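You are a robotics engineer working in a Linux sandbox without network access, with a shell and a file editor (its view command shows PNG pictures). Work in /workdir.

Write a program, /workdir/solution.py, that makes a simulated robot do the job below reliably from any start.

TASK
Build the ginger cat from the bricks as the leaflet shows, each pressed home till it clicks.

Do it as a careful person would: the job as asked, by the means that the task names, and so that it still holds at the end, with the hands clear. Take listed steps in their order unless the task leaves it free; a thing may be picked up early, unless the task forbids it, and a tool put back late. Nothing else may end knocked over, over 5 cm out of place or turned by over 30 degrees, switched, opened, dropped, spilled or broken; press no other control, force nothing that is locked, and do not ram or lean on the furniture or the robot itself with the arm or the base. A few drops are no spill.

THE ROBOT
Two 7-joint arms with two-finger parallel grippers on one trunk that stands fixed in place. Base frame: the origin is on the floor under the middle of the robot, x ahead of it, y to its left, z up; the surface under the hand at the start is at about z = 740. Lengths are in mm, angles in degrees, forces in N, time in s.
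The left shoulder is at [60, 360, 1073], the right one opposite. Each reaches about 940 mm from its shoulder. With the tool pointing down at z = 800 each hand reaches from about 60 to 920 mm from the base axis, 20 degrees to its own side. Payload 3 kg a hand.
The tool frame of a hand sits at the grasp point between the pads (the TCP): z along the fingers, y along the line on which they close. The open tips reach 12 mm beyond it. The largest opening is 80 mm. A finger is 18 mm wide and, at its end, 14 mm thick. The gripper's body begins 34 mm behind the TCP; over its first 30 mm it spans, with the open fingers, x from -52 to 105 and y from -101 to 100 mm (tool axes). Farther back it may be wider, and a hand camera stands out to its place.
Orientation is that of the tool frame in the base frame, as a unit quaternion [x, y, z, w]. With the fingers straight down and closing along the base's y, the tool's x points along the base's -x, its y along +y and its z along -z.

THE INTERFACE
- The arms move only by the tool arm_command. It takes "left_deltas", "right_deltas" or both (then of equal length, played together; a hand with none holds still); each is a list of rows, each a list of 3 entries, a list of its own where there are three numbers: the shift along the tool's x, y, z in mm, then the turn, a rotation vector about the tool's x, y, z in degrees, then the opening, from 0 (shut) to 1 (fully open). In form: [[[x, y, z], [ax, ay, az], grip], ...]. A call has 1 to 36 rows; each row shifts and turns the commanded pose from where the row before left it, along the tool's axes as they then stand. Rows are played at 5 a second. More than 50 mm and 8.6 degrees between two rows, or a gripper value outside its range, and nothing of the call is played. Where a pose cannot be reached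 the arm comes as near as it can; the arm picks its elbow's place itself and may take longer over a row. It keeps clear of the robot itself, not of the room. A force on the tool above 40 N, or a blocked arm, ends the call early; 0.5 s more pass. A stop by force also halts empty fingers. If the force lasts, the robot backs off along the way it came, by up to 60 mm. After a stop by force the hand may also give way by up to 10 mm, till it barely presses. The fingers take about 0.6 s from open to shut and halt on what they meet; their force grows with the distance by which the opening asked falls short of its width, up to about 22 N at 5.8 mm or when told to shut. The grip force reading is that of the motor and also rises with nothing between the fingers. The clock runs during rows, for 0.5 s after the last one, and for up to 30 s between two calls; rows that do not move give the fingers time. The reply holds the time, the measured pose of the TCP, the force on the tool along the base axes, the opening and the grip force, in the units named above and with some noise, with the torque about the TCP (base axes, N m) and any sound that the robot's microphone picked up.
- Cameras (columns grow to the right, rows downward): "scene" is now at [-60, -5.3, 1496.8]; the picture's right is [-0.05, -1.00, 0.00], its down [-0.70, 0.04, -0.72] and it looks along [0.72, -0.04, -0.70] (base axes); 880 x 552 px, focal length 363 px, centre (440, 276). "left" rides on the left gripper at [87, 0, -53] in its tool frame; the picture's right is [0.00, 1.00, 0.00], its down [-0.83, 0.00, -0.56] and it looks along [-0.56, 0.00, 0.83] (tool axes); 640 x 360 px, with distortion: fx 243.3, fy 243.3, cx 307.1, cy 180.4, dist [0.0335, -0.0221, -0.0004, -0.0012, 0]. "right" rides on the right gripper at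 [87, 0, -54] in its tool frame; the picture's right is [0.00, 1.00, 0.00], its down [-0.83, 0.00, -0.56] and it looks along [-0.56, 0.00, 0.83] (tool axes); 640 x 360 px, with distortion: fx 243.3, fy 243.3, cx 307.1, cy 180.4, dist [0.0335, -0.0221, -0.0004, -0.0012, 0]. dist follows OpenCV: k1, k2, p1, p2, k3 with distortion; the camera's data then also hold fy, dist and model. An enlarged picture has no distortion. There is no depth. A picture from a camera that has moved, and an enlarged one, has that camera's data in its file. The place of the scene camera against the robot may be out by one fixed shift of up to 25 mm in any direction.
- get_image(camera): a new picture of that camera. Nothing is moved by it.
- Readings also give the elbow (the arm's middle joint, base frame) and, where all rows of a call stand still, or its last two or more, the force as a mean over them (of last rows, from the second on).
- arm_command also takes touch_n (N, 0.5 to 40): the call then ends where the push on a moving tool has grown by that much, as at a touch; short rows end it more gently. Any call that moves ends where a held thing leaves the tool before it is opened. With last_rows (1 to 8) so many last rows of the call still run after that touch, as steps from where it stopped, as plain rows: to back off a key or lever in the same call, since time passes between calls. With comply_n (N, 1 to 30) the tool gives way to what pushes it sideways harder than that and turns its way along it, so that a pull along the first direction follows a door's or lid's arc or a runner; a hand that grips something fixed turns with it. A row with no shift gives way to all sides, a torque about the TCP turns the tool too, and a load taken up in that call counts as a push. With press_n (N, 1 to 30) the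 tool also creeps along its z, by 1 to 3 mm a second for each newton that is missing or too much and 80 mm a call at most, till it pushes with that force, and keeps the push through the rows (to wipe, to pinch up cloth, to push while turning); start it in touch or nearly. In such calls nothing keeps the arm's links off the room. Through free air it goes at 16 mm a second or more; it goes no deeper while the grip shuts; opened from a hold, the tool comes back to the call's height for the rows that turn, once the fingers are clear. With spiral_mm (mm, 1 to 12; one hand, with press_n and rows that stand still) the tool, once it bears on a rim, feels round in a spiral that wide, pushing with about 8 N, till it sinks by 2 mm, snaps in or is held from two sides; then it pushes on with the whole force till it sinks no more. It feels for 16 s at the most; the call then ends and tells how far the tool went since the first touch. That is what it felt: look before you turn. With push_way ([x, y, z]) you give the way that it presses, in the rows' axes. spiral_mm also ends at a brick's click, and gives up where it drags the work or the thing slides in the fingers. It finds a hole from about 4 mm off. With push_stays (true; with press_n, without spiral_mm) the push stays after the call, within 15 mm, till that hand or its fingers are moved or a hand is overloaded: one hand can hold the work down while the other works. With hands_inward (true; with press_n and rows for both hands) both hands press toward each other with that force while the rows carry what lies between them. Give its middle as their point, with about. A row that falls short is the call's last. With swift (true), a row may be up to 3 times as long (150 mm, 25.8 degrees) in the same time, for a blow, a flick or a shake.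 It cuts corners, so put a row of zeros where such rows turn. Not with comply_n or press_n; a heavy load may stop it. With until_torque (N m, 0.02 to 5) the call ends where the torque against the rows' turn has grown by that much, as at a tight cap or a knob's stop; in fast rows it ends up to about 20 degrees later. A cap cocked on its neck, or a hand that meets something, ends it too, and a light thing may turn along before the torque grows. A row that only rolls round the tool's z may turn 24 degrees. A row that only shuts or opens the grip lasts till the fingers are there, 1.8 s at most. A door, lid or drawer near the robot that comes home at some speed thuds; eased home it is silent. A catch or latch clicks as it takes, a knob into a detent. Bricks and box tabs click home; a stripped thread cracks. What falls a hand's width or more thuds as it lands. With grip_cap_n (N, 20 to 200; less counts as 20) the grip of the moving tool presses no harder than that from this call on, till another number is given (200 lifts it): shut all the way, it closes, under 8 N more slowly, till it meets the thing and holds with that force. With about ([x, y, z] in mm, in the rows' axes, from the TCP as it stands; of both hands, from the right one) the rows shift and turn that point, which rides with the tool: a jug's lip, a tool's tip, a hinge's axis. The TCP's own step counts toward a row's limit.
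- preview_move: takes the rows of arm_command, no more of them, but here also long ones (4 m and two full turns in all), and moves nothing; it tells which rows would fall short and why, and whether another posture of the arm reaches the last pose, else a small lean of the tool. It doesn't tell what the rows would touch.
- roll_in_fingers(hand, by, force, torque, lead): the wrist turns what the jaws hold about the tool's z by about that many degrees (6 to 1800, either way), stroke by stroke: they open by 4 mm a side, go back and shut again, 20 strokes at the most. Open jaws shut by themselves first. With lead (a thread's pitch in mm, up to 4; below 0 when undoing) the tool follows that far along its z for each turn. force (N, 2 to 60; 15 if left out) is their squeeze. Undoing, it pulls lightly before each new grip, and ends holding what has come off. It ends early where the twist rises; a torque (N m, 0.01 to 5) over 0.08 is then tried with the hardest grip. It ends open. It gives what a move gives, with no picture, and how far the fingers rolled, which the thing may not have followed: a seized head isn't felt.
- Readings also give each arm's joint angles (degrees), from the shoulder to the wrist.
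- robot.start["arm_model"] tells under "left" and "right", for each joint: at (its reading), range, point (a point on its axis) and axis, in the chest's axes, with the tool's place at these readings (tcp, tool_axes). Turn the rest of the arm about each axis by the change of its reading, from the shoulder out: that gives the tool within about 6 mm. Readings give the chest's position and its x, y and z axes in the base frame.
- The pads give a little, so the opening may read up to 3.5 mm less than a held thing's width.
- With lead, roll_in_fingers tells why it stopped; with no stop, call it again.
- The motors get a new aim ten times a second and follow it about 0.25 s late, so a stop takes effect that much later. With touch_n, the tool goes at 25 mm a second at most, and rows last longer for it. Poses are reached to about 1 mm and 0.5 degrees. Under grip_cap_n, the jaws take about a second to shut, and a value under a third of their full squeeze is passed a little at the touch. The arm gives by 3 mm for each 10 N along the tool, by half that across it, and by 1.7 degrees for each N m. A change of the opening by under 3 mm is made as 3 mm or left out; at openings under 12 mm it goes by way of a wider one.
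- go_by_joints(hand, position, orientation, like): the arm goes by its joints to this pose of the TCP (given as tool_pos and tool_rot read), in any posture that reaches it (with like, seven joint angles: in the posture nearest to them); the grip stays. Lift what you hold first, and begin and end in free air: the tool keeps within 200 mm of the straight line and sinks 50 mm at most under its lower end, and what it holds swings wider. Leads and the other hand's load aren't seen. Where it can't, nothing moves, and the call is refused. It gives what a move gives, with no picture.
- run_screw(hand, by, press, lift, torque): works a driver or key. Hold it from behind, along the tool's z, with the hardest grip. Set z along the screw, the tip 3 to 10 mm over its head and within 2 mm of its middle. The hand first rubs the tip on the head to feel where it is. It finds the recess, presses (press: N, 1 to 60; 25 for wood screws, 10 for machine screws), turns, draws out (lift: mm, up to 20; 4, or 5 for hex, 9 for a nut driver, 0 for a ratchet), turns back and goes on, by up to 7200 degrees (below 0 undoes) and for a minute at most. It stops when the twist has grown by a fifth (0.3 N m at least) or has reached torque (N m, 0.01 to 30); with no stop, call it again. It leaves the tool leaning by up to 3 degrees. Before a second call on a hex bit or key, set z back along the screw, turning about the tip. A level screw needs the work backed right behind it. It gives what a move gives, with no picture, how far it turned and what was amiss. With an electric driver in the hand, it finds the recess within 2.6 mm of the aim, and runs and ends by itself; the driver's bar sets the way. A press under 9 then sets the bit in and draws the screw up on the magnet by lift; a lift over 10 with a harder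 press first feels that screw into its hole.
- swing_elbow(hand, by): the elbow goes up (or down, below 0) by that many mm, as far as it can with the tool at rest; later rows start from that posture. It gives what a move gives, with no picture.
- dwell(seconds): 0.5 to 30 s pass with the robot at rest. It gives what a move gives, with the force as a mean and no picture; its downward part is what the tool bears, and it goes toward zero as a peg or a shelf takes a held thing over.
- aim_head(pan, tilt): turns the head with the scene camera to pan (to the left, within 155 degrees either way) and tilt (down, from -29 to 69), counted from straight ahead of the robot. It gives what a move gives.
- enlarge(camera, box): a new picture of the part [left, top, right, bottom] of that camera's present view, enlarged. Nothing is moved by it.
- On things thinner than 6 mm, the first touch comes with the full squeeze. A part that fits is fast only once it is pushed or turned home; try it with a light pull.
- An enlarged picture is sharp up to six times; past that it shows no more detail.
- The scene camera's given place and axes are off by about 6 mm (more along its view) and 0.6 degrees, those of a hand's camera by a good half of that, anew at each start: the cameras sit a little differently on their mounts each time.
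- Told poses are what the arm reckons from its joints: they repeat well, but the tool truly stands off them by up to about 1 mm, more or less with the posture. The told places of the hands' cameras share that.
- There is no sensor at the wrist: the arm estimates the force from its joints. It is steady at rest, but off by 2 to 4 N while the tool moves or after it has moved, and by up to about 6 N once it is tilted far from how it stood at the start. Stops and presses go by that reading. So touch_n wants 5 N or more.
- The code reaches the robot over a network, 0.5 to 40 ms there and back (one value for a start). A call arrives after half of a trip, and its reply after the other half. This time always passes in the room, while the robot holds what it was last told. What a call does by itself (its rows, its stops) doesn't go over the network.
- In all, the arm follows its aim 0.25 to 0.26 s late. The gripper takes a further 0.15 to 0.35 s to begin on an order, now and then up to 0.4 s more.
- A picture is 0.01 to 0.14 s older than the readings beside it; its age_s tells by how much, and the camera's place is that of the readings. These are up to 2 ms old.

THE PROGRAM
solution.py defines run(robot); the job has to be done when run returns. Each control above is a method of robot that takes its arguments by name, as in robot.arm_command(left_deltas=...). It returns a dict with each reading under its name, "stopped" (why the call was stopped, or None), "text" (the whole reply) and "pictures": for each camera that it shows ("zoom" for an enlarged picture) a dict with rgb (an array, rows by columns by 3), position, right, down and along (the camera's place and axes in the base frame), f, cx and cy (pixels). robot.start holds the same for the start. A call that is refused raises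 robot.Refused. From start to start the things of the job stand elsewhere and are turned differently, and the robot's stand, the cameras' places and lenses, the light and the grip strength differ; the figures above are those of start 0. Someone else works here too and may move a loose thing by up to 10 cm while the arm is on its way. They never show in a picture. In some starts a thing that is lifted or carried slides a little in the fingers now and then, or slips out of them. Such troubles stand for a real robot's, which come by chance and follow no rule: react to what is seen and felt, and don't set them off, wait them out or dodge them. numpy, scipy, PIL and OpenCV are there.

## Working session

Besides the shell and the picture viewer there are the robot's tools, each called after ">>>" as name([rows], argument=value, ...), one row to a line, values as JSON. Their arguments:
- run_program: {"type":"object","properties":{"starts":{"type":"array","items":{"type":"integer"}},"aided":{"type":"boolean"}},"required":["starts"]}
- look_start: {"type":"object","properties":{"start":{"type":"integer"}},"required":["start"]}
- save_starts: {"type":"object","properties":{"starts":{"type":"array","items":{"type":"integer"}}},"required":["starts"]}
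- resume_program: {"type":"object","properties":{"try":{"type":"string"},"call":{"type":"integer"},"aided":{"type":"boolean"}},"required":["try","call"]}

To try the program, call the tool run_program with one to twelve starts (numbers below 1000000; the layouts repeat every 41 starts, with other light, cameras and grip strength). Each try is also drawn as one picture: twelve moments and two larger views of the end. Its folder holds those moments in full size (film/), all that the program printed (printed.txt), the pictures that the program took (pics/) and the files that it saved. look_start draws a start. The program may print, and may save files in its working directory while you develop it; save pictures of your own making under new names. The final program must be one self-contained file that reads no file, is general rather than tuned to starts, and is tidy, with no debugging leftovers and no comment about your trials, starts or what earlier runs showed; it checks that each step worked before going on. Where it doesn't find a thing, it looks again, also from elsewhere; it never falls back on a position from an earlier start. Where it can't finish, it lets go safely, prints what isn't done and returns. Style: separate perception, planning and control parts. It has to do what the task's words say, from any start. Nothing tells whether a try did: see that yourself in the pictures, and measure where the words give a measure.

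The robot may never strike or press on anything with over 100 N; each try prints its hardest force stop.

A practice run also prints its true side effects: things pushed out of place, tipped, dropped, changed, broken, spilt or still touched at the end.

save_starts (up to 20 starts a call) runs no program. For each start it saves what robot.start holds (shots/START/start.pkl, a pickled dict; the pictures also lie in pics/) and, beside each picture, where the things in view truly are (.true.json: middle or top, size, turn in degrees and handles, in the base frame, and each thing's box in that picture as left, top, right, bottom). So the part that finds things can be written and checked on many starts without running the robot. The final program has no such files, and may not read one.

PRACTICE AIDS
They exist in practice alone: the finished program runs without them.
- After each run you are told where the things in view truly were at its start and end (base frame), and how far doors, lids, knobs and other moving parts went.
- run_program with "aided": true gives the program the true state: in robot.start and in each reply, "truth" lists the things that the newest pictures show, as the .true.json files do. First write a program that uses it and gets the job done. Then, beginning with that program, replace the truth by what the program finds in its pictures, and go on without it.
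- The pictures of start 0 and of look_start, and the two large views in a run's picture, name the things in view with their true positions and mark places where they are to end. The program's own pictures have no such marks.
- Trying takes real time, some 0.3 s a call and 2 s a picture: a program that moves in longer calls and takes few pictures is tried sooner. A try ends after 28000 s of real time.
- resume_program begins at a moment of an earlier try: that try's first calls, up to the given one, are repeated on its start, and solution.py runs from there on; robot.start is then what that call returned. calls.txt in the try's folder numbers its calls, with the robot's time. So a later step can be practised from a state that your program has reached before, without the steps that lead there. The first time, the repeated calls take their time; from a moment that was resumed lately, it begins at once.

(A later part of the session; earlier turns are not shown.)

View /tmp/m.png

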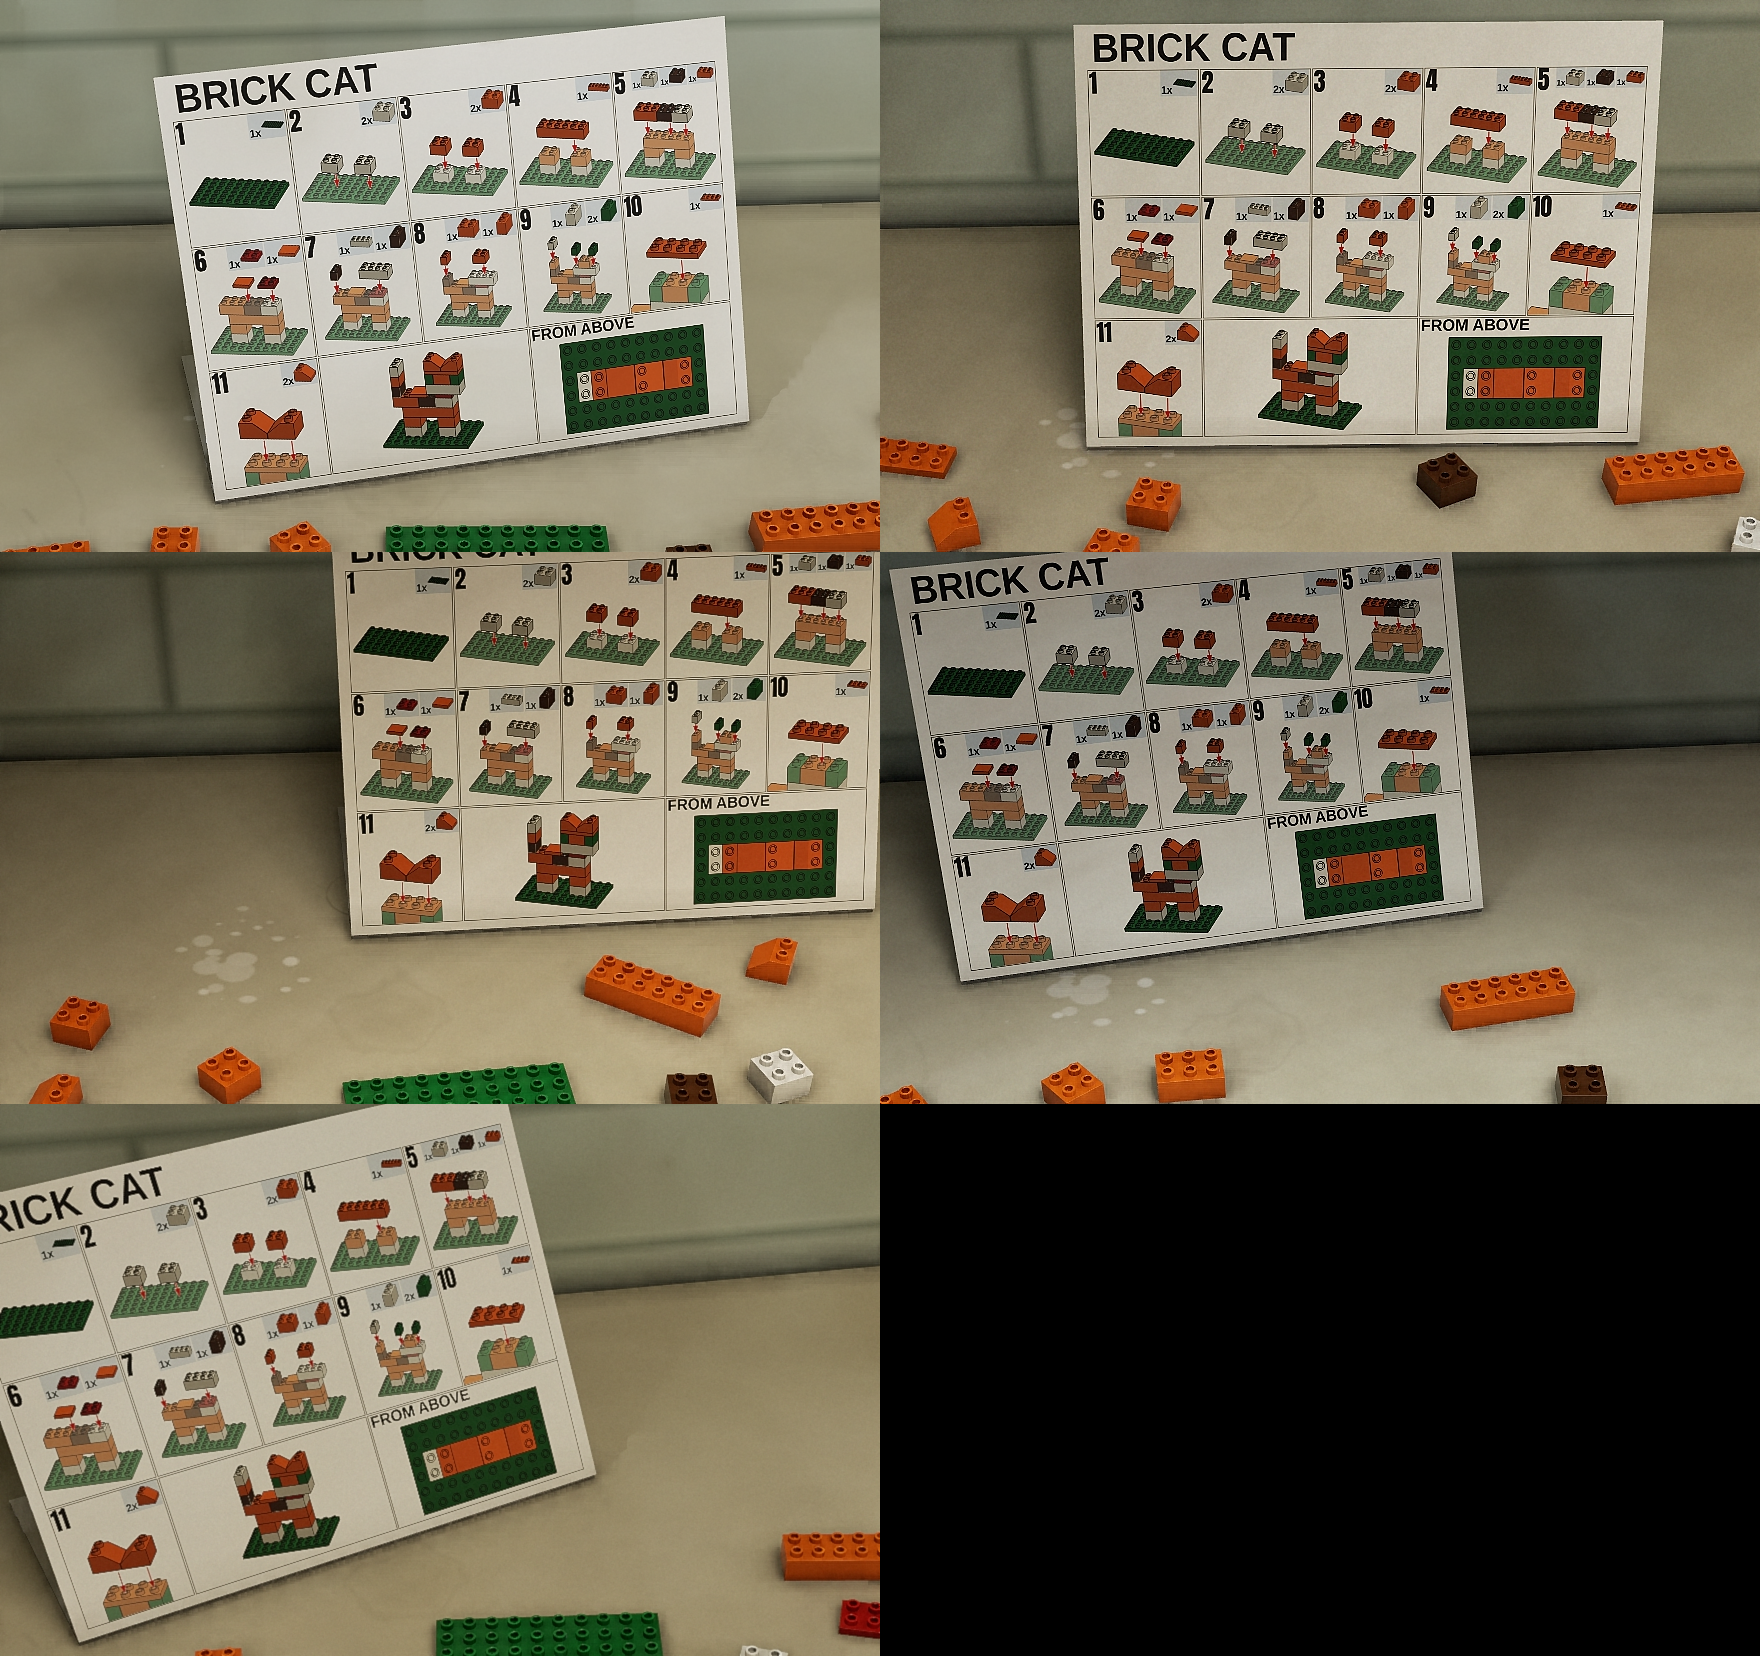

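View /tmp/m2.png

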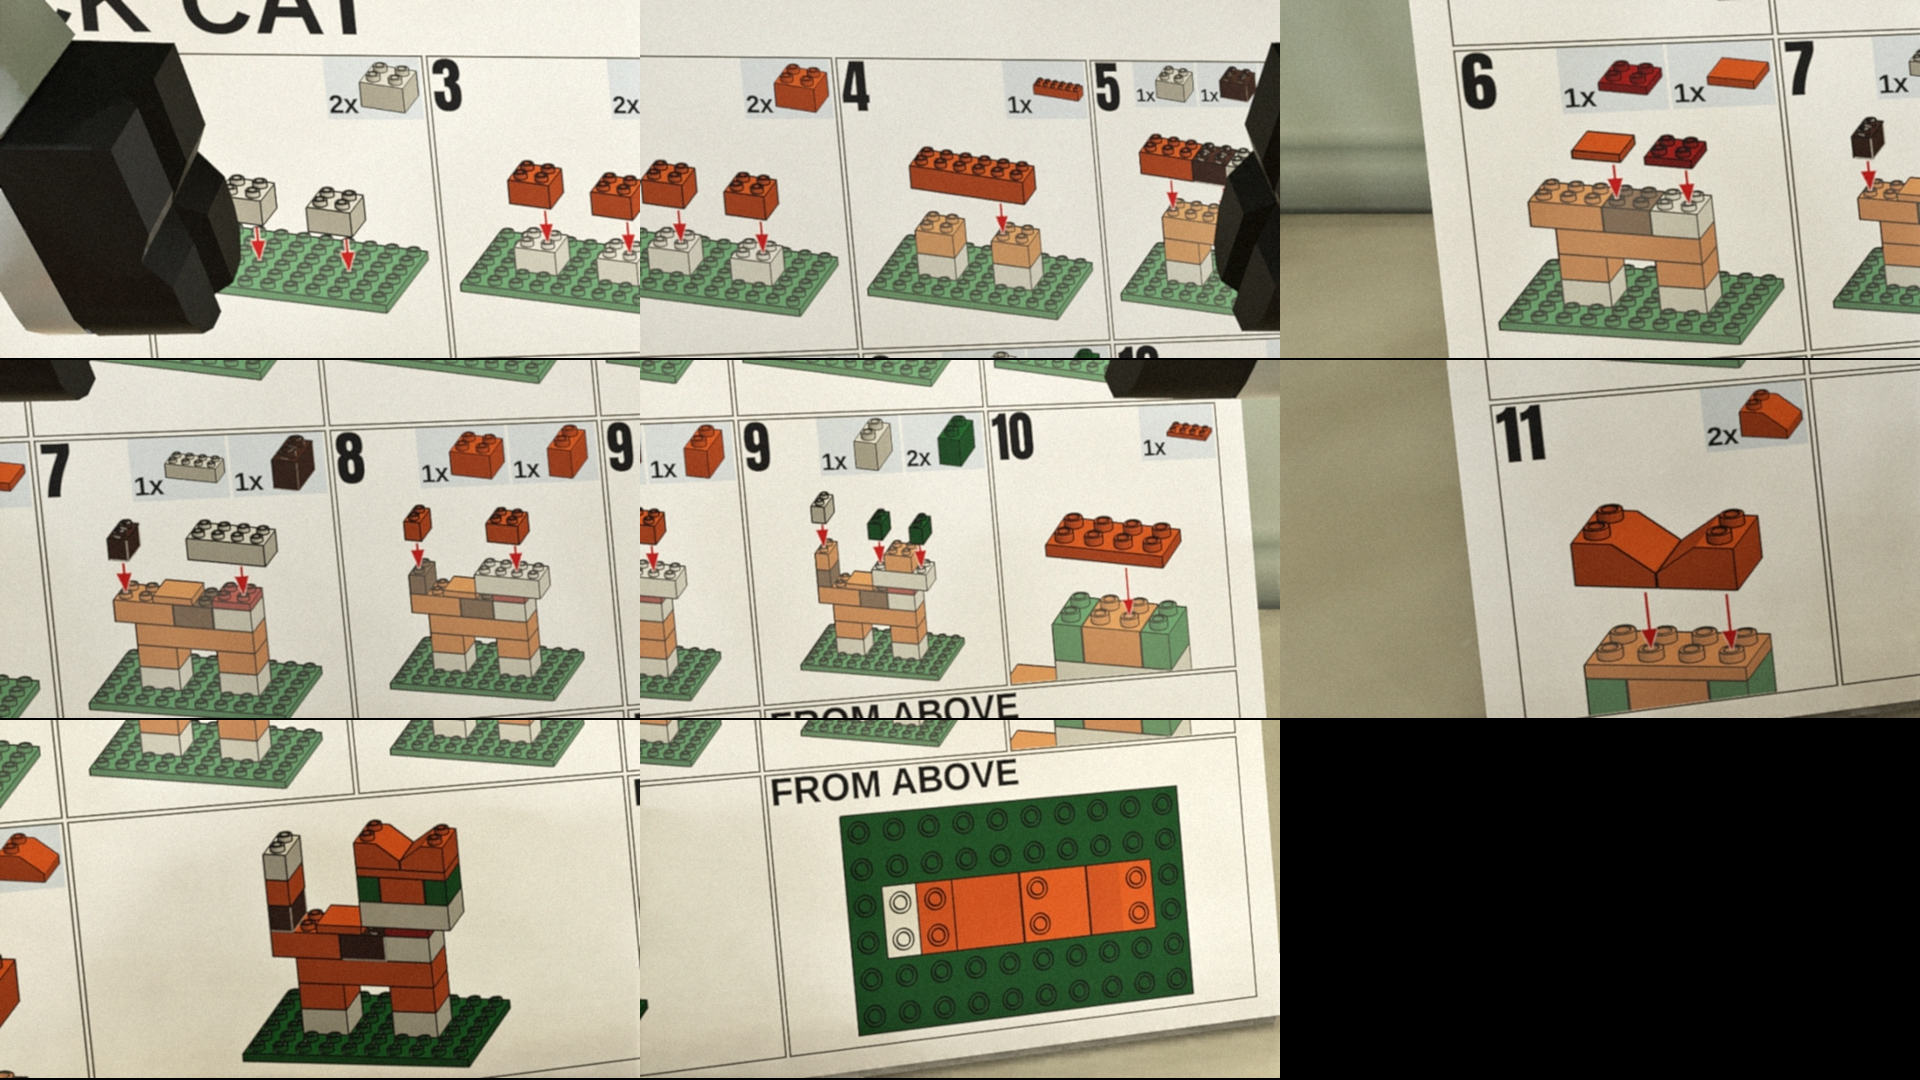

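```bash
cd /workdir; cat runs/003_start3/calls.txt; mkdir -p dev; cat > dev/base.py <<'EOF'
import numpy as np, cv2
from scipy.spatial.transform import Rotation as Rot
np.set_printoptions(precision=2, suppress=True, linewidth=200)
DOWN = Rot.from_quat([0,1,0,0])
def ori(yaw, pitch=0):
    return Rot.from_euler('z',yaw,degrees=True)*DOWN*Rot.from_euler('y',pitch,degrees=True)
class X:
    def __init__(s, robot):
        s.robot=robot; s.r=robot.start; s.g={'left':1.0,'right':1.0}
    def pose(s,h):
        return np.array(s.r[h+'_tool_pos'],float), Rot.from_quat(s.r[h+'_tool_rot'])
    def rows(s,h,p,R,step=45,n=None):
        p0,R0=s.pose(h); d=np.array(p)-p0; rv=(R0.inv()*R).as_rotvec()
        n=n or int(max(np.ceil(np.linalg.norm(d)/step), np.ceil(np.degrees(np.linalg.norm(rv))/8),1))
        return [[list((R0*Rot.from_rotvec(rv*i/n)).inv().apply(d/n)), list(np.degrees(rv/n)), s.g[h]] for i in range(n)]
    def show(s,h,tag=''):
        r=s.r; R=s.pose(h)[1]
        extra={k:v for k,v in r.items() if not (k.startswith('left') or k.startswith('right') or k in('text','truth','pictures','chest position','chest axes','head pan, tilt','clock','arm_model')) and v is not None}
        print(tag,'t',r['clock'],r[h+'_tool_pos'],(R*DOWN.inv()).as_euler('zyx',degrees=True),'F',r[h+'_force'],'T',r[h+'_ft_torque'],'o',r[h+'_opening'],r[h+'_grip_force'],extra)
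    def cmd(s,h,rows,tag='',**kw):
        s.r=s.robot.arm_command(**{h+'_deltas':rows},**kw); s.show(h,tag); return s.r
    def move(s,h,p,R,tag='',step=45,n=None,tail=0,**kw):
        return s.cmd(h,s.rows(h,p,R,step,n)+[[[0,0,0],[0,0,0],s.g[h]]]*tail,tag,**kw)
    def grip(s,h,mm,tag='grip',**kw):
        s.g[h]=mm/80
        return s.cmd(h,[[[0,0,0],[0,0,0],s.g[h]]]*3,tag,**kw)
    def dwell(s,h,t=0.5):
        s.r=s.robot.dwell(seconds=t); s.show(h,'dwell')
    def zoom(s,h,box):
        return s.robot.enlarge(camera=h,box=[int(v) for v in box])
EOF
cat > solution.py <<'EOF'
import sys; sys.path.insert(0,'/workdir/dev')
from base import *
def run(robot):
    x=X(robot); h='right'
    T=robot.start['truth']; T=T['things'] if isinstance(T,dict) else T
    plate=T[0]; b=T[1]
    R=ori(b['yaw']); p=np.array(b['centre'][:2]+[830.])
    x.g[h]=42/80
    x.move(h,p,R,'hover'); print(x.r['text'])
    x.dwell(h); x.dwell(h)
    for i in range(3): x.cmd(h,[[[0,0,0],[0,0,0],x.g[h]]],'zero')
    for i in range(3): x.move(h,p,R,'corr')
    for i in range(4): x.cmd(h,[[[0.3,0,0],[0,0,0],x.g[h]]],'0.3')
    for i in range(4): x.cmd(h,[[[0,0.3,0],[0,0,0],x.g[h]]],'0.3y')
    robot.get_image(camera=h)
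    x.zoom(h,[227,110,387,200])
    p[2]=740+12+6.5
    x.move(h,p,R,'down',step=20,tail=2)
    robot.get_image(camera=h)
    x.grip(h,0); print(x.r['text'])
    p[2]=860
    x.move(h,p,R,'up')
    robot.get_image(camera=h)
    x.zoom(h,[187,200,427,335])
    a=np.radians(plate['yaw']); u=np.array([np.cos(a),np.sin(a),0])
    q=np.array(plate['centre'])-32*u; q[2]=740+6.4+18.5+40
    R=ori(plate['yaw']+180)
    x.move(h,q,R,'over',tail=2)
    x.move(h,q,R,'over',tail=2)
    robot.get_image(camera=h)
    x.zoom(h,[157,150,457,319])
    q[2]-=32
    x.move(h,q,R,'near',tail=2,step=20)
    x.move(h,q,R,'near',tail=2,step=20)
    x.zoom(h,[157,150,457,319])
    for i in range(14):
        r=x.cmd(h,[[[0,0,1],[0,0,0],0]]+[[[0,0,0],[0,0,0],0]]*2,'step')
        if r['right_force'][2]>30 or 'click' in r['text']: print(r['text']); break
    x.zoom(h,[157,150,457,319])
    x.grip(h,44)
    q[2]+=60
    x.move(h,q,R,'up')
    z=x.zoom(h,[157,100,457,269])
    print(z['truth'])
EOF
```

```text
1 2.7 s arm_command
2 5.2 s arm_command
3 5.2 s get_image
4 5.3 s enlarge
5 5.3 s preview_move
6 5.3 s preview_move
7 5.4 s preview_move
8 5.4 s preview_move
9 5.4 s preview_move
10 5.4 s preview_move
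11 5.5 s preview_move
```

>>> run_program(starts=[0], aided=true)

```text
start 0: the program ran to its end; ended at 42 s after 48 calls; force stops 0; side effects: none; picture: runs/004_start0/film.png
truly, at the start (base frame, mm): green base plate middle [766.0, -110.0, 745.0], turned -93.0 degrees; white two-by-two brick middle [625.0, -206.0, 752.0], turned 93.0 degrees; white two-by-two brick middle [712.0, -402.0, 752.0], turned -93.0 degrees; orange two-by-two brick middle [605.0, -432.0, 752.0], turned -69.0 degrees; orange two-by-two brick middle [791.0, 29.0, 752.0], turned -58.0 degrees; orange two-by-six brick middle [792.0, -345.0, 752.0], turned 94.0 degrees; orange two-by-three brick middle [614.0, -19.0, 752.0], turned -99.0 degrees; brown two-by-two brick middle [755.0, -244.0, 752.0], turned -88.0 degrees; white two-by-two brick middle [663.0, -317.0, 752.0], turned 100.0 degrees; orange two-by-two building tile middle [616.0, -367.0, 743.0], turned 84.0 degrees; red two-by-two building plate middle [609.0, -265.0, 745.0], turned -78.0 degrees; brown one-by-two brick middle [575.0, -167.0, 752.0], turned -76.0 degrees; white two-by-four brick middle [719.0, 178.0, 752.0], turned -78.0 degrees; orange one-by-two brick middle [698.0, 24.0, 752.0], turned -101.0 degrees; orange two-by-two brick middle [795.0, 118.0, 752.0], turned 87.0 degrees; green one-by-two brick middle [606.0, 118.0, 752.0], turned -82.0 degrees
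truly, at the end (base frame, mm): green base plate middle [766.0, -110.0, 745.0], turned -93.0 degrees; white two-by-two brick middle [768.0, -78.0, 758.0], turned 87.0 degrees; white two-by-two brick middle [712.0, -402.0, 752.0], turned -93.0 degrees; orange two-by-two brick middle [605.0, -432.0, 752.0], turned -69.0 degrees; orange two-by-two brick middle [791.0, 29.0, 752.0], turned -58.0 degrees; orange two-by-six brick middle [792.0, -345.0, 752.0], turned 94.0 degrees; orange two-by-three brick middle [614.0, -19.0, 752.0], turned -99.0 degrees; brown two-by-two brick middle [755.0, -244.0, 752.0], turned -88.0 degrees; white two-by-two brick middle [663.0, -317.0, 752.0], turned 100.0 degrees; orange two-by-two building tile middle [616.0, -367.0, 743.0], turned 84.0 degrees; red two-by-two building plate middle [609.0, -265.0, 745.0], turned -78.0 degrees; brown one-by-two brick middle [575.0, -167.0, 752.0], turned -76.0 degrees; white two-by-four brick middle [719.0, 178.0, 752.0], turned -78.0 degrees; orange one-by-two brick middle [698.0, 24.0, 752.0], turned -101.0 degrees; orange two-by-two brick middle [795.0, 118.0, 752.0], turned 87.0 degrees; green one-by-two brick middle [606.0, 118.0, 752.0], turned -82.0 degrees
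2, -0.8] T [0.09, 0.08, 0.06] o 44.1 0.0 {}
[{'name': 'green base plate', 'centre': [766.0, -110.0, 745.0], 'size': [160.0, 96.0, 11.0], 'yaw': -93.0, 'tilt': 0, 'foot_top_z': [740.0, 751.0]}, {'name': 'white two-by-two brick', 'centre': [768.0, -78.0, 758.0], 'size': [32.0, 32.0, 23.0], 'yaw': 87.0, 'tilt': 0, 'foot_top_z': [746.0, 770.0]}, {'name': 'white two-by-two brick', 'centre': [712.0, -402.0, 752.0], 'size': [32.0, 32.0, 23.0], 'yaw': -93.0, 'tilt': 0, 'foot_top_z': [740.0, 763.0]}, {'name': 'orange two-by-two brick', 'centre': [605.0, -432.0, 752.0], 'size': [32.0, 32.0, 23.0], 'yaw': -69.0, 'tilt': 0, 'foot_top_z': [740.0, 763.0]}, {'name': 'orange two-by-two brick', 'centre': [791.0, 29.0, 752.0], 'size': [32.0, 32.0, 23.0], 'yaw': -58.0, 'tilt': 0, 'foot_top_z': [740.0, 763.0]}, {'name': 'orange two-by-six brick', 'centre': [792.0, -345.0, 752.0], 'size': [96.0, 32.0, 23.0], 'yaw': 94.0, 'tilt': 0, 'foot_top_z': [740.0, 763.0]}, {'name': 'orange two-by-three brick', 'centre': [614.0, -19.0, 752.0], 'size': [48.0, 32.0, 23.0], 'yaw': -99.0, 'tilt': 0, 'foot_top_z': [740.0, 763.0]}, {'name': 'brown two-by-two brick', 'centre': [755.0, -244.0, 752.0], 'size': [32.0, 32.0, 23.0], 'yaw': -88.0, 'tilt': 0, 'foot_top_z': [740.0, 763.0]}, {'name': 'white two-by-two brick', 'centre': [663.0, -317.0, 752.0], 'size': [32.0, 32.0, 23.0], 'yaw': 100.0, 'tilt': 0, 'foot_top_z': [740.0, 763.0]}, {'name': 'orange two-by-two building tile', 'centre': [616.0, -367.0, 743.0], 'size': [32.0, 32.0, 6.0], 'yaw': 84.0, 'tilt': 0, 'foot_top_z': [740.0, 746.0]}, {'name': 'red two-by-two building plate', 'centre': [609.0, -265.0, 745.0], 'size': [32.0, 32.0, 11.0], 'yaw': -78.0, 'tilt': 0, 'foot_top_z': [740.0, 751.0]}, {'name': 'brown one-by-two brick', 'centre': [575.0, -167.0, 752.0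], 'size': [32.0, 16.0, 23.0], 'yaw': -76.0, 'tilt': 0, 'foot_top_z': [740.0, 763.0]}, {'name': 'white two-by-four brick', 'centre': [719.0, 178.0, 752.0], 'size': [64.0, 32.0, 23.0], 'yaw': -78.0, 'tilt': 0, 'foot_top_z': [740.0, 763.0]}, {'name': 'orange one-by-two brick', 'centre': [698.0, 24.0, 752.0], 'size': [32.0, 16.0, 23.0], 'yaw': -101.0, 'tilt': 0, 'foot_top_z': [740.0, 763.0]}, {'name': 'orange two-by-two brick', 'centre': [795.0, 118.0, 752.0], 'size': [32.0, 32.0, 23.0], 'yaw': 87.0, 'tilt': 0, 'foot_top_z': [740.0, 763.0]}, {'name': 'green one-by-two brick', 'centre': [606.0, 118.0, 752.0], 'size': [32.0, 16.0, 23.0], 'yaw': -82.0, 'tilt': 0, 'foot_top_z': [740.0, 763.0]}]
```

```bash
cd /workdir; grep -v -E "^(left|chest|head)" runs/004_start0/printed.txt | cut -c1-260; ls runs/004_start0/pics
```

```text
hover t 2.9 [624.6, -205.1, 830.6] [93.08  0.   -0.  ] F [-0.8, -0.1, 0.0] T [0.17, -0.3, -0.03] o 42.0 0.1 {}
clock: 2.9
right_tool_pos: [624.6, -205.1, 830.6]
right_tool_rot: [0.726, -0.688, 0.0, 0.0]
right_force: [-0.8, -0.1, 0.0]
right_ft_torque: [0.17, -0.3, -0.03]
right_opening: 42.0
right_grip_force: 0.1
right_joint angles: [-1.8, 28.9, 16.8, 119.1, -14.5, 33.9, -68.0]
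right_elbow: [282.0, -342.9, 1312.3]
right joints allow a turn about the tool's z of: [230.0, -170.0]
dwell t 4.0 [624.6, -205.3, 830.6] [92.92  0.   -0.  ] F [-0.1, -0.6, 0.0] T [0.18, -0.23, -0.02] o 42.0 0.0 {}
dwell t 5.0 [624.5, -205.3, 830.6] [92.92  0.   -0.  ] F [-0.1, -0.7, 0.0] T [0.19, -0.22, -0.03] o 42.0 0.1 {}
zero t 5.7 [624.5, -205.3, 830.6] [92.92  0.   -0.  ] F [-0.1, -0.7, -0.1] T [0.19, -0.22, -0.02] o 42.0 0.1 {}
zero t 6.4 [624.6, -205.3, 830.6] [92.92  0.   -0.  ] F [-0.1, -0.7, -0.1] T [0.19, -0.23, -0.02] o 42.0 0.2 {}
zero t 7.1 [624.5, -205.3, 830.6] [92.92  0.   -0.  ] F [-0.1, -0.6, 0.1] T [0.17, -0.24, -0.02] o 42.0 0.0 {}
corr t 7.8 [625.7, -206.4, 829.6] [92.92  0.   -0.  ] F [0.9, -0.3, 0.8] T [0.21, -0.13, 0.03] o 42.0 0.1 {}
corr t 8.6 [625.0, -206.3, 830.7] [92.92  0.   -0.  ] F [0.3, 0.0, 0.4] T [0.22, -0.18, -0.02] o 42.0 0.0 {}
corr t 9.3 [624.8, -206.4, 829.9] [93.4  0.  -0. ] F [0.0, 0.2, 0.4] T [0.21, -0.21, 0.02] o 42.0 0.0 {}
0.3 t 10.0 [624.8, -206.3, 829.9] [93.4  0.  -0. ] F [0.1, 0.3, 0.4] T [0.21, -0.2, 0.02] o 42.0 0.2 {}
0.3 t 10.7 [624.8, -206.3, 829.9] [93.4  0.  -0. ] F [0.0, 0.3, 0.3] T [0.21, -0.21, 0.02] o 42.0 0.1 {}
0.3 t 11.4 [624.8, -206.3, 829.9] [93.4  0.  -0. ] F [0.0, 0.3, 0.4] T [0.21, -0.21, 0.01] o 42.0 0.1 {}
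0.3 t 12.2 [624.5, -207.6, 829.8] [93.4  0.  -0. ] F [-0.2, 0.8, 0.6] T [0.22, -0.21, -0.01] o 42.0 0.1 {}
0.3y t 12.9 [624.6, -207.5, 829.8] [93.4  0.  -0. ] F [-0.3, 0.7, 0.5] T [0.23, -0.23, -0.01] o 42.0 0.2 {}
0.3y t 13.6 [624.5, -207.5, 829.8] [93.4  0.  -0. ] F [-0.3, 0.8, 0.4] T [0.22, -0.22, -0.01] o 42.0 0.0 {}
0.3y t 14.3 [623.6, -207.4, 829.8] [93.4  0.  -0. ] F [0.1, 1.1, 0.8] T [0.2, -0.23, 0.04] o 42.0 0.0 {}
0.3y t 15.0 [623.7, -207.4, 829.9] [93.4  0.  -0. ] F [0.0, 1.2, 0.9] T [0.19, -0.24, 0.04] o 42.0 0.0 {}
down t 16.8 [624.7, -205.7, 758.2] [92.92  0.16 -0.  ] F [0.5, -0.5, -0.1] T [0.25, 0.1, 0.02] o 42.0 0.1 {}
grip t 18.3 [624.7, -205.8, 758.3] [92.92  0.16 -0.  ] F [0.5, -0.5, -0.1] T [0.25, 0.09, 0.01] o 31.1 22.0 {}
clock: 18.3
right_tool_pos: [624.7, -205.8, 758.3]
right_tool_rot: [0.725, -0.689, -0.001, 0.001]
right_force: [0.5, -0.5, -0.1]
right_mean force: [0.54, -0.54, -0.11]
right_ft_torque: [0.25, 0.09, 0.01]
right_opening: 31.1
right_grip_force: 22.0
right_joint angles: [0.7, 38.2, 13.4, 116.6, -18.1, 27.3, -65.3]
right_elbow: [318.2, -338.2, 1272.0]
right joints allow a turn about the tool's z of: [230.0, -170.0]
up t 19.4 [624.5, -206.7, 860.0] [92.75 -0.16  0.  ] F [0.4, -0.9, 0.9] T [0.14, 0.07, 0.02] o 31.1 21.4 {}
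over t 21.4 [767.6, -77.4, 804.8] [87.25 -0.    0.16] F [0.8, 0.1, -0.4] T [-0.06, 0.07, 0.14] o 31.1 22.0 {}
over t 22.5 [767.2, -78.2, 805.3] [87.25 -0.    0.16] F [0.7, 0.6, -0.4] T [-0.12, 0.1, 0.1] o 31.1 22.0 {}
near t 23.9 [768.1, -77.7, 773.0] [86.76  0.09 -0.4 ] F [-1.3, 0.5, 1.4] T [0.08, -0.18, 0.21] o 31.1 22.1 {}
near t 25.0 [768.1, -78.3, 772.8] [86.68 -0.    0.16] F [-0.4, -0.3, 1.1] T [0.17, -0.11, 0.18] o 31.1 21.4 {}
step t 26.1 [767.9, -78.3, 771.7] [86.68 -0.    0.16] F [0.2, 0.0, 1.3] T [0.08, -0.02, 0.21] o 31.1 22.4 {}
step t 27.2 [768.0, -78.4, 770.6] [86.68 -0.    0.16] F [0.0, -0.2, 1.1] T [0.12, -0.02, 0.11] o 31.1 22.4 {}
step t 28.4 [767.9, -78.3, 769.5] [86.68 -0.    0.16] F [-0.3, -0.5, 1.2] T [0.19, -0.05, 0.12] o 31.1 22.3 {}
step t 29.5 [768.2, -78.4, 768.8] [86.68 -0.    0.16] F [-0.4, 0.2, 0.9] T [0.06, -0.04, 0.15] o 31.1 22.1 {}
step t 30.6 [768.3, -78.3, 768.4] [86.68 -0.    0.16] F [0.0, -0.3, 2.3] T [0.12, -0.03, 0.13] o 31.1 22.6 {}
step t 31.7 [768.3, -78.3, 768.4] [86.68 -0.    0.16] F [-0.6, -0.7, 3.4] T [0.13, -0.03, 0.13] o 31.1 22.2 {}
step t 32.9 [768.1, -78.2, 767.9] [86.68 -0.    0.16] F [-1.3, -0.8, 4.8] T [0.12, -0.02, 0.13] o 31.1 22.2 {}
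step t 34.0 [768.3, -78.1, 767.8] [86.68 -0.08  0.08] F [-1.6, -1.1, 6.7] T [0.11, 0.01, 0.12] o 31.1 22.1 {}
step t 35.1 [768.2, -78.1, 767.7] [86.68 -0.25  0.07] F [-0.4, -1.0, 7.8] T [0.1, -0.03, 0.12] o 31.1 22.1 {}
step t 36.2 [768.2, -78.1, 767.6] [86.68 -0.25  0.07] F [-1.2, -1.5, 9.3] T [0.11, -0.03, 0.11] o 31.1 22.3 {}
step t 37.3 [768.2, -78.0, 767.4] [86.68 -0.25  0.07] F [-1.9, -1.8, 11.0] T [0.1, -0.01, 0.11] o 31.1 22.4 {}
step t 38.5 [768.4, -78.1, 764.9] [86.68 -0.25  0.07] F [-0.4, -1.1, 9.4] T [0.1, -0.01, 0.13] o 31.1 22.3 {'heard': 'click'}
clock: 38.5
right_tool_pos: [768.4, -78.1, 764.9]
right_tool_rot: [-0.686, 0.727, -0.001, 0.002]
right_force: [-0.4, -1.1, 9.4]
right_mean force: [-0.5, -1.13, 9.45]
right_ft_torque: [0.1, -0.01, 0.13]
right_opening: 31.1
right_grip_force: 22.3
right_joint angles: [12.9, 64.4, 13.7, 64.0, -15.5, 53.1, -58.3]
right_elbow: [367.0, -270.1, 1137.0]
right joints allow a turn about the tool's z of: [200.0, -160.0]
heard: click
grip t 40.8 [768.3, -78.0, 764.9] [86.68 -0.08  0.08] F [0.2, -0.4, 1.3] T [0.14, -0.03, 0.11] o 44.1 0.0 {}
up t 41.9 [766.8, -78.4, 828.7] [87.25  0.   -0.  ] F [0.9, -0.2, -0.8] T [0.09, 0.08, 0.06] o 44.1 0.0 {}
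[{'name': 'green base plate', 'centre': [766.0, -110.0, 745.0], 'size': [160.0, 96.0, 11.0], 'yaw': -93.0, 'tilt': 0, 'foot_top_z': [740.0, 751.0]}, {'name': 'white two-by-two brick', 'centre': [768.0, -78.0, 758.0], 'size': [32.0, 32.0, 23.0], 'yaw': 87.0, 't
000_left.json
000_left.png
000_right.json
000_right.png
000_scene.json
000_scene.png
020_right.json
020_right.png
021_zoom.json
021_zoom.png
024_right.json
024_right.png
027_right.json
027_right.png
028_zoom.json
028_zoom.png
032_right.json
032_right.png
033_zoom.json
033_zoom.png
036_zoom.json
036_zoom.png
051_zoom.json
051_zoom.png
055_zoom.json
055_zoom.png
```

```bash
cd /workdir; cat > dev/mont.py <<'EOF'
import sys
from PIL import Image, ImageDraw
out,cols=sys.argv[1],int(sys.argv[2]); fs=sys.argv[3:]
ims=[Image.open(f).convert('RGB') for f in fs]
w=max(i.width for i in ims); h=max(i.height for i in ims)
W=Image.new('RGB',(w*cols,h*((len(ims)+cols-1)//cols)))
for i,(m,f) in enumerate(zip(ims,fs)):
    ImageDraw.Draw(m).text((3,3),f.split('/')[-1],fill=(255,0,255)); W.paste(m,((i%cols)*w,(i//cols)*h))
W.save(out)
EOF
python3 dev/mont.py /tmp/m.png 3 runs/004_start0/pics/0[2-5]*.png
```

```text
(no output)
```

View /tmp/m.png

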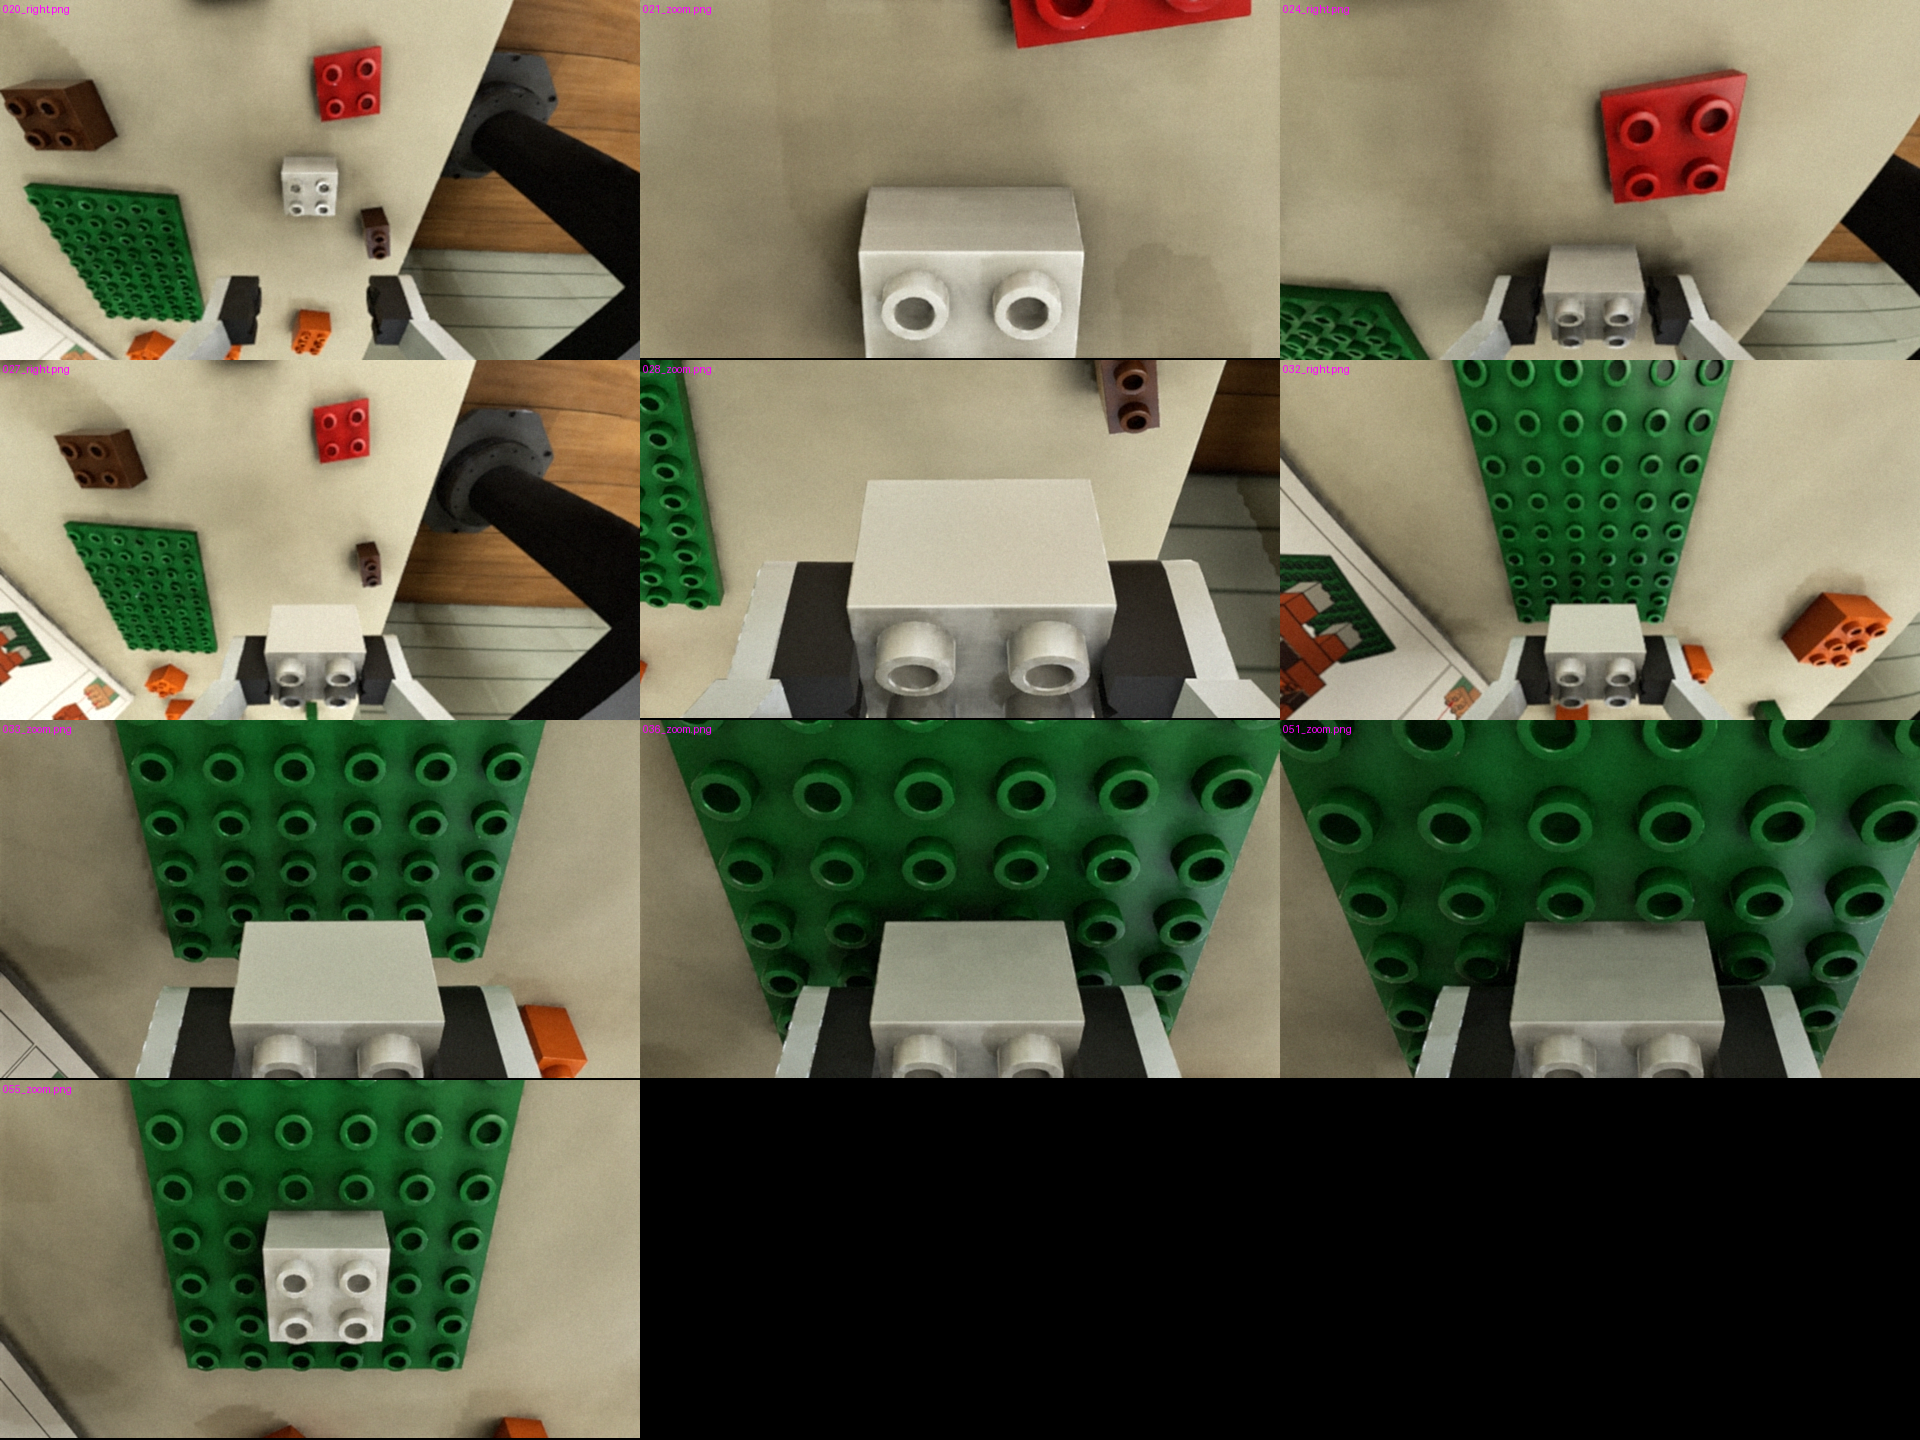

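```bash
cd /workdir; sed -n 20,34p runs/004_start0/calls.txt; cat > solution.py <<'EOF'
import sys; sys.path.insert(0,'/workdir/dev')
from base import *
def run(robot):
    x=X(robot); h='right'
    T=robot.start['truth']
    plate=T[0]
    a=np.radians(plate['yaw']); u=np.array([np.cos(a),np.sin(a),0]); v=np.array([-u[1],u[0],0])
    Rp=ori(plate['yaw']+180)
    def truth(i):
        t=robot.get_image(camera=h)['truth']; print([(k['name'],k['centre'],k['yaw'],k['tilt']) for k in t if 'base' in k['name'] or k['centre'][2]>753])
    for i,col,offs in ((1,-32,[(3,0,0),(2,0,0),(1.5,0,0),(1,0,0),(0,0,0)]),(2,32,[(0,3,0),(0,2,0),(0,1.5,0),(0,1,0),(0,0,0)]),(8,-32,[(0,0,8),(0,0,6),(0,0,4),(0,0,2),(0,0,0)])):
        b=T[i]
        yaw=b['yaw']%180
        R=ori(yaw); p=np.array(b['centre'][:2]+[830.])
        x.g[h]=42/80
        x.move(h,p,R,'hover')
        p[2]=740+12+6.5
        x.move(h,p,R,'down',step=20,tail=2)
        x.grip(h,0)
        p[2]=840
        x.move(h,p,R,'up')
        for du,dv,dy in offs:
            q=np.array(plate['centre'])+(col+du)*u+dv*v; q[2]=740+6.4+18.5+25+(19.2 if i==8 else 0)
            R=ori(plate['yaw']+180+dy)
            x.move(h,q,R,'over')
            q[2]-=19
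            x.move(h,q,R,'near',tail=1,step=20)
            print('OFFSET',du,dv,dy,' actual',(x.pose(h)[0]-plate['centre'])@u-col,(x.pose(h)[0]-plate['centre'])@v)
            r=x.cmd(h,[[[0,0,0],[0,0,0],0]]*10,'press',press_n=20)
            truth(i)
            if r.get('heard'): break
        x.grip(h,44)
        q[2]=840
        x.move(h,q,R,'up')
EOF
```

```text
20 16.8 s arm_command
21 16.8 s get_image
22 18.3 s arm_command
23 19.4 s arm_command
24 19.5 s get_image
25 19.5 s enlarge
26 21.4 s arm_command
27 22.5 s arm_command
28 22.5 s get_image
29 22.6 s enlarge
30 23.9 s arm_command
31 25.0 s arm_command
32 25.0 s enlarge
33 26.1 s arm_command
34 27.2 s arm_command
```

>>> run_program(starts=[0], aided=true)

```text
start 0: the program ran to its end; ended at 94 s after 78 calls; force stops 0; side effects: none; picture: runs/005_start0/film.png
truly, at the start (base frame, mm): green base plate middle [766.0, -110.0, 745.0], turned -93.0 degrees; white two-by-two brick middle [625.0, -206.0, 752.0], turned 93.0 degrees; white two-by-two brick middle [712.0, -402.0, 752.0], turned -93.0 degrees; orange two-by-two brick middle [605.0, -432.0, 752.0], turned -69.0 degrees; orange two-by-two brick middle [791.0, 29.0, 752.0], turned -58.0 degrees; orange two-by-six brick middle [792.0, -345.0, 752.0], turned 94.0 degrees; orange two-by-three brick middle [614.0, -19.0, 752.0], turned -99.0 degrees; brown two-by-two brick middle [755.0, -244.0, 752.0], turned -88.0 degrees; white two-by-two brick middle [663.0, -317.0, 752.0], turned 100.0 degrees; orange two-by-two building tile middle [616.0, -367.0, 743.0], turned 84.0 degrees; red two-by-two building plate middle [609.0, -265.0, 745.0], turned -78.0 degrees; brown one-by-two brick middle [575.0, -167.0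, 752.0], turned -76.0 degrees; white two-by-four brick middle [719.0, 178.0, 752.0], turned -78.0 degrees; orange one-by-two brick middle [698.0, 24.0, 752.0], turned -101.0 degrees; orange two-by-two brick middle [795.0, 118.0, 752.0], turned 87.0 degrees; green one-by-two brick middle [606.0, 118.0, 752.0], turned -82.0 degrees
truly, at the end (base frame, mm): green base plate middle [789.0, -102.0, 745.0], turned -93.0 degrees; white two-by-two brick middle [714.0, -246.0, 752.0], turned 105.0 degrees; white two-by-two brick middle [773.0, -138.0, 762.0], turned -93.0 degrees; orange two-by-two brick middle [605.0, -432.0, 752.0], turned -69.0 degrees; orange two-by-two brick middle [791.0, 29.0, 752.0], turned -58.0 degrees; orange two-by-six brick middle [792.0, -345.0, 752.0], turned 94.0 degrees; orange two-by-three brick middle [614.0, -19.0, 752.0], turned -99.0 degrees; brown two-by-two brick middle [755.0, -244.0, 752.0], turned -88.0 degrees; white two-by-two brick middle [769.0, -76.0, 762.0], turned 87.0 degrees; orange two-by-two building tile middle [616.0, -367.0, 743.0], turned 84.0 degrees; red two-by-two building plate middle [609.0, -265.0, 745.0], turned -78.0 degrees; brown one-by-two brick middle [575.0, -167.0, 752.0], turned -76.0 degrees; white two-by-four brick middle [719.0, 178.0, 752.0], turned -78.0 degrees; orange one-by-two brick middle [698.0, 24.0, 752.0], turned -101.0 degrees; orange two-by-two brick middle [795.0, 118.0, 752.0], turned 87.0 degrees; green one-by-two brick middle [606.0, 118.0, 752.0], turned -82.0 degrees
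 75.0 [765.7, -78.6, 797.1] [92.75  0.16 -0.  ] F [0.8, 0.8, 0.4] T [-0.06, 0.1, -0.02] o 31.1 21.8 {}
near t 75.9 [767.5, -78.7, 790.2] [93.32 -0.32  0.01] F [-0.1, -0.4, 2.0] T [0.14, 0.08, 0.09] o 31.1 22.8 {}
OFFSET 0 0 6  actual 0.6643916278174267 -0.1401711282722813
press t 78.4 [769.1, -77.4, 769.2] [93.32 -0.32  0.01] F [-4.7, -1.0, 19.3] T [-0.09, 0.4, -0.07] o 31.1 21.9 {}
[('green base plate', [784.0, -104.0, 745.0], -93.0, 0), ('white two-by-two brick', [769.0, -140.0, 762.0], -93.0, 0), ('white two-by-two brick', [769.0, -77.0, 762.0], 93.0, 0)]
over t 79.1 [766.0, -79.5, 795.8] [90.97  0.49 -0.  ] F [0.5, 0.4, -0.8] T [0.05, 0.1, 0.08] o 31.1 22.0 {}
near t 80.0 [768.1, -77.8, 791.8] [90.97 -0.16  0.  ] F [0.4, 0.6, -0.6] T [-0.09, 0.11, 0.19] o 31.1 21.9 {}
OFFSET 0 0 4  actual -0.26577652720746414 0.41190423196183584
press t 82.6 [770.1, -77.0, 769.1] [90.89 -0.32  0.  ] F [-3.8, -1.2, 19.8] T [-0.03, 0.43, 0.05] o 31.1 21.2 {}
[('green base plate', [786.0, -103.0, 745.0], -93.0, 0), ('white two-by-two brick', [770.0, -139.0, 762.0], -93.0, 0), ('white two-by-two brick', [770.0, -76.0, 762.0], 91.0, 0)]
over t 83.5 [766.0, -79.1, 797.6] [89.11 -0.16 -0.  ] F [-0.4, -0.7, 1.1] T [0.03, -0.3, -0.03] o 31.1 22.1 {}
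near t 84.4 [767.6, -77.4, 789.8] [89.03  0.32  0.  ] F [-0.2, 0.3, 2.0] T [-0.25, -0.13, -0.07] o 31.1 21.7 {}
OFFSET 0 0 2  actual -0.6390603629878129 -0.10834491791262811
press t 86.9 [769.6, -76.1, 769.0] [89.11 -0.08  0.08] F [-5.1, -4.1, 20.7] T [0.07, -0.18, 0.08] o 31.1 21.8 {}
[('green base plate', [788.0, -102.0, 745.0], -93.0, 0), ('white two-by-two brick', [772.0, -139.0, 762.0], -93.0, 0), ('white two-by-two brick', [769.0, -76.0, 762.0], 89.0, 0)]
over t 87.8 [766.0, -80.1, 797.5] [86.76  0.08  0.08] F [0.5, -0.3, 0.8] T [-0.03, 0.12, -0.01] o 31.1 22.2 {}
near t 88.7 [767.4, -77.2, 790.1] [86.76  0.16  0.  ] F [0.0, -0.6, 0.2] T [0.14, 0.19, 0.12] o 31.1 22.2 {}
OFFSET 0 0 0  actual -0.8283190786901358 -0.3185380161121773
press t 91.2 [769.1, -76.7, 768.8] [86.76 -0.08  0.08] F [-6.0, -1.7, 19.9] T [0.11, 0.09, 0.21] o 31.1 22.0 {}
[('green base plate', [789.0, -102.0, 745.0], -93.0, 0), ('white two-by-two brick', [773.0, -138.0, 762.0], -93.0, 0), ('white two-by-two brick', [769.0, -76.0, 762.0], 87.0, 0)]
grip t 93.2 [769.1, -76.7, 768.8] [86.76 -0.08  0.08] F [0.1, 0.2, 0.5] T [0.08, 0.07, 0.23] o 44.1 0.0 {}
up t 94.2 [766.0, -79.6, 827.6] [87.32  0.32  0.17] F [-0.2, 0.1, 0.3] T [0.18, -0.13, 0.01] o 44.1 0.1 {}
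```

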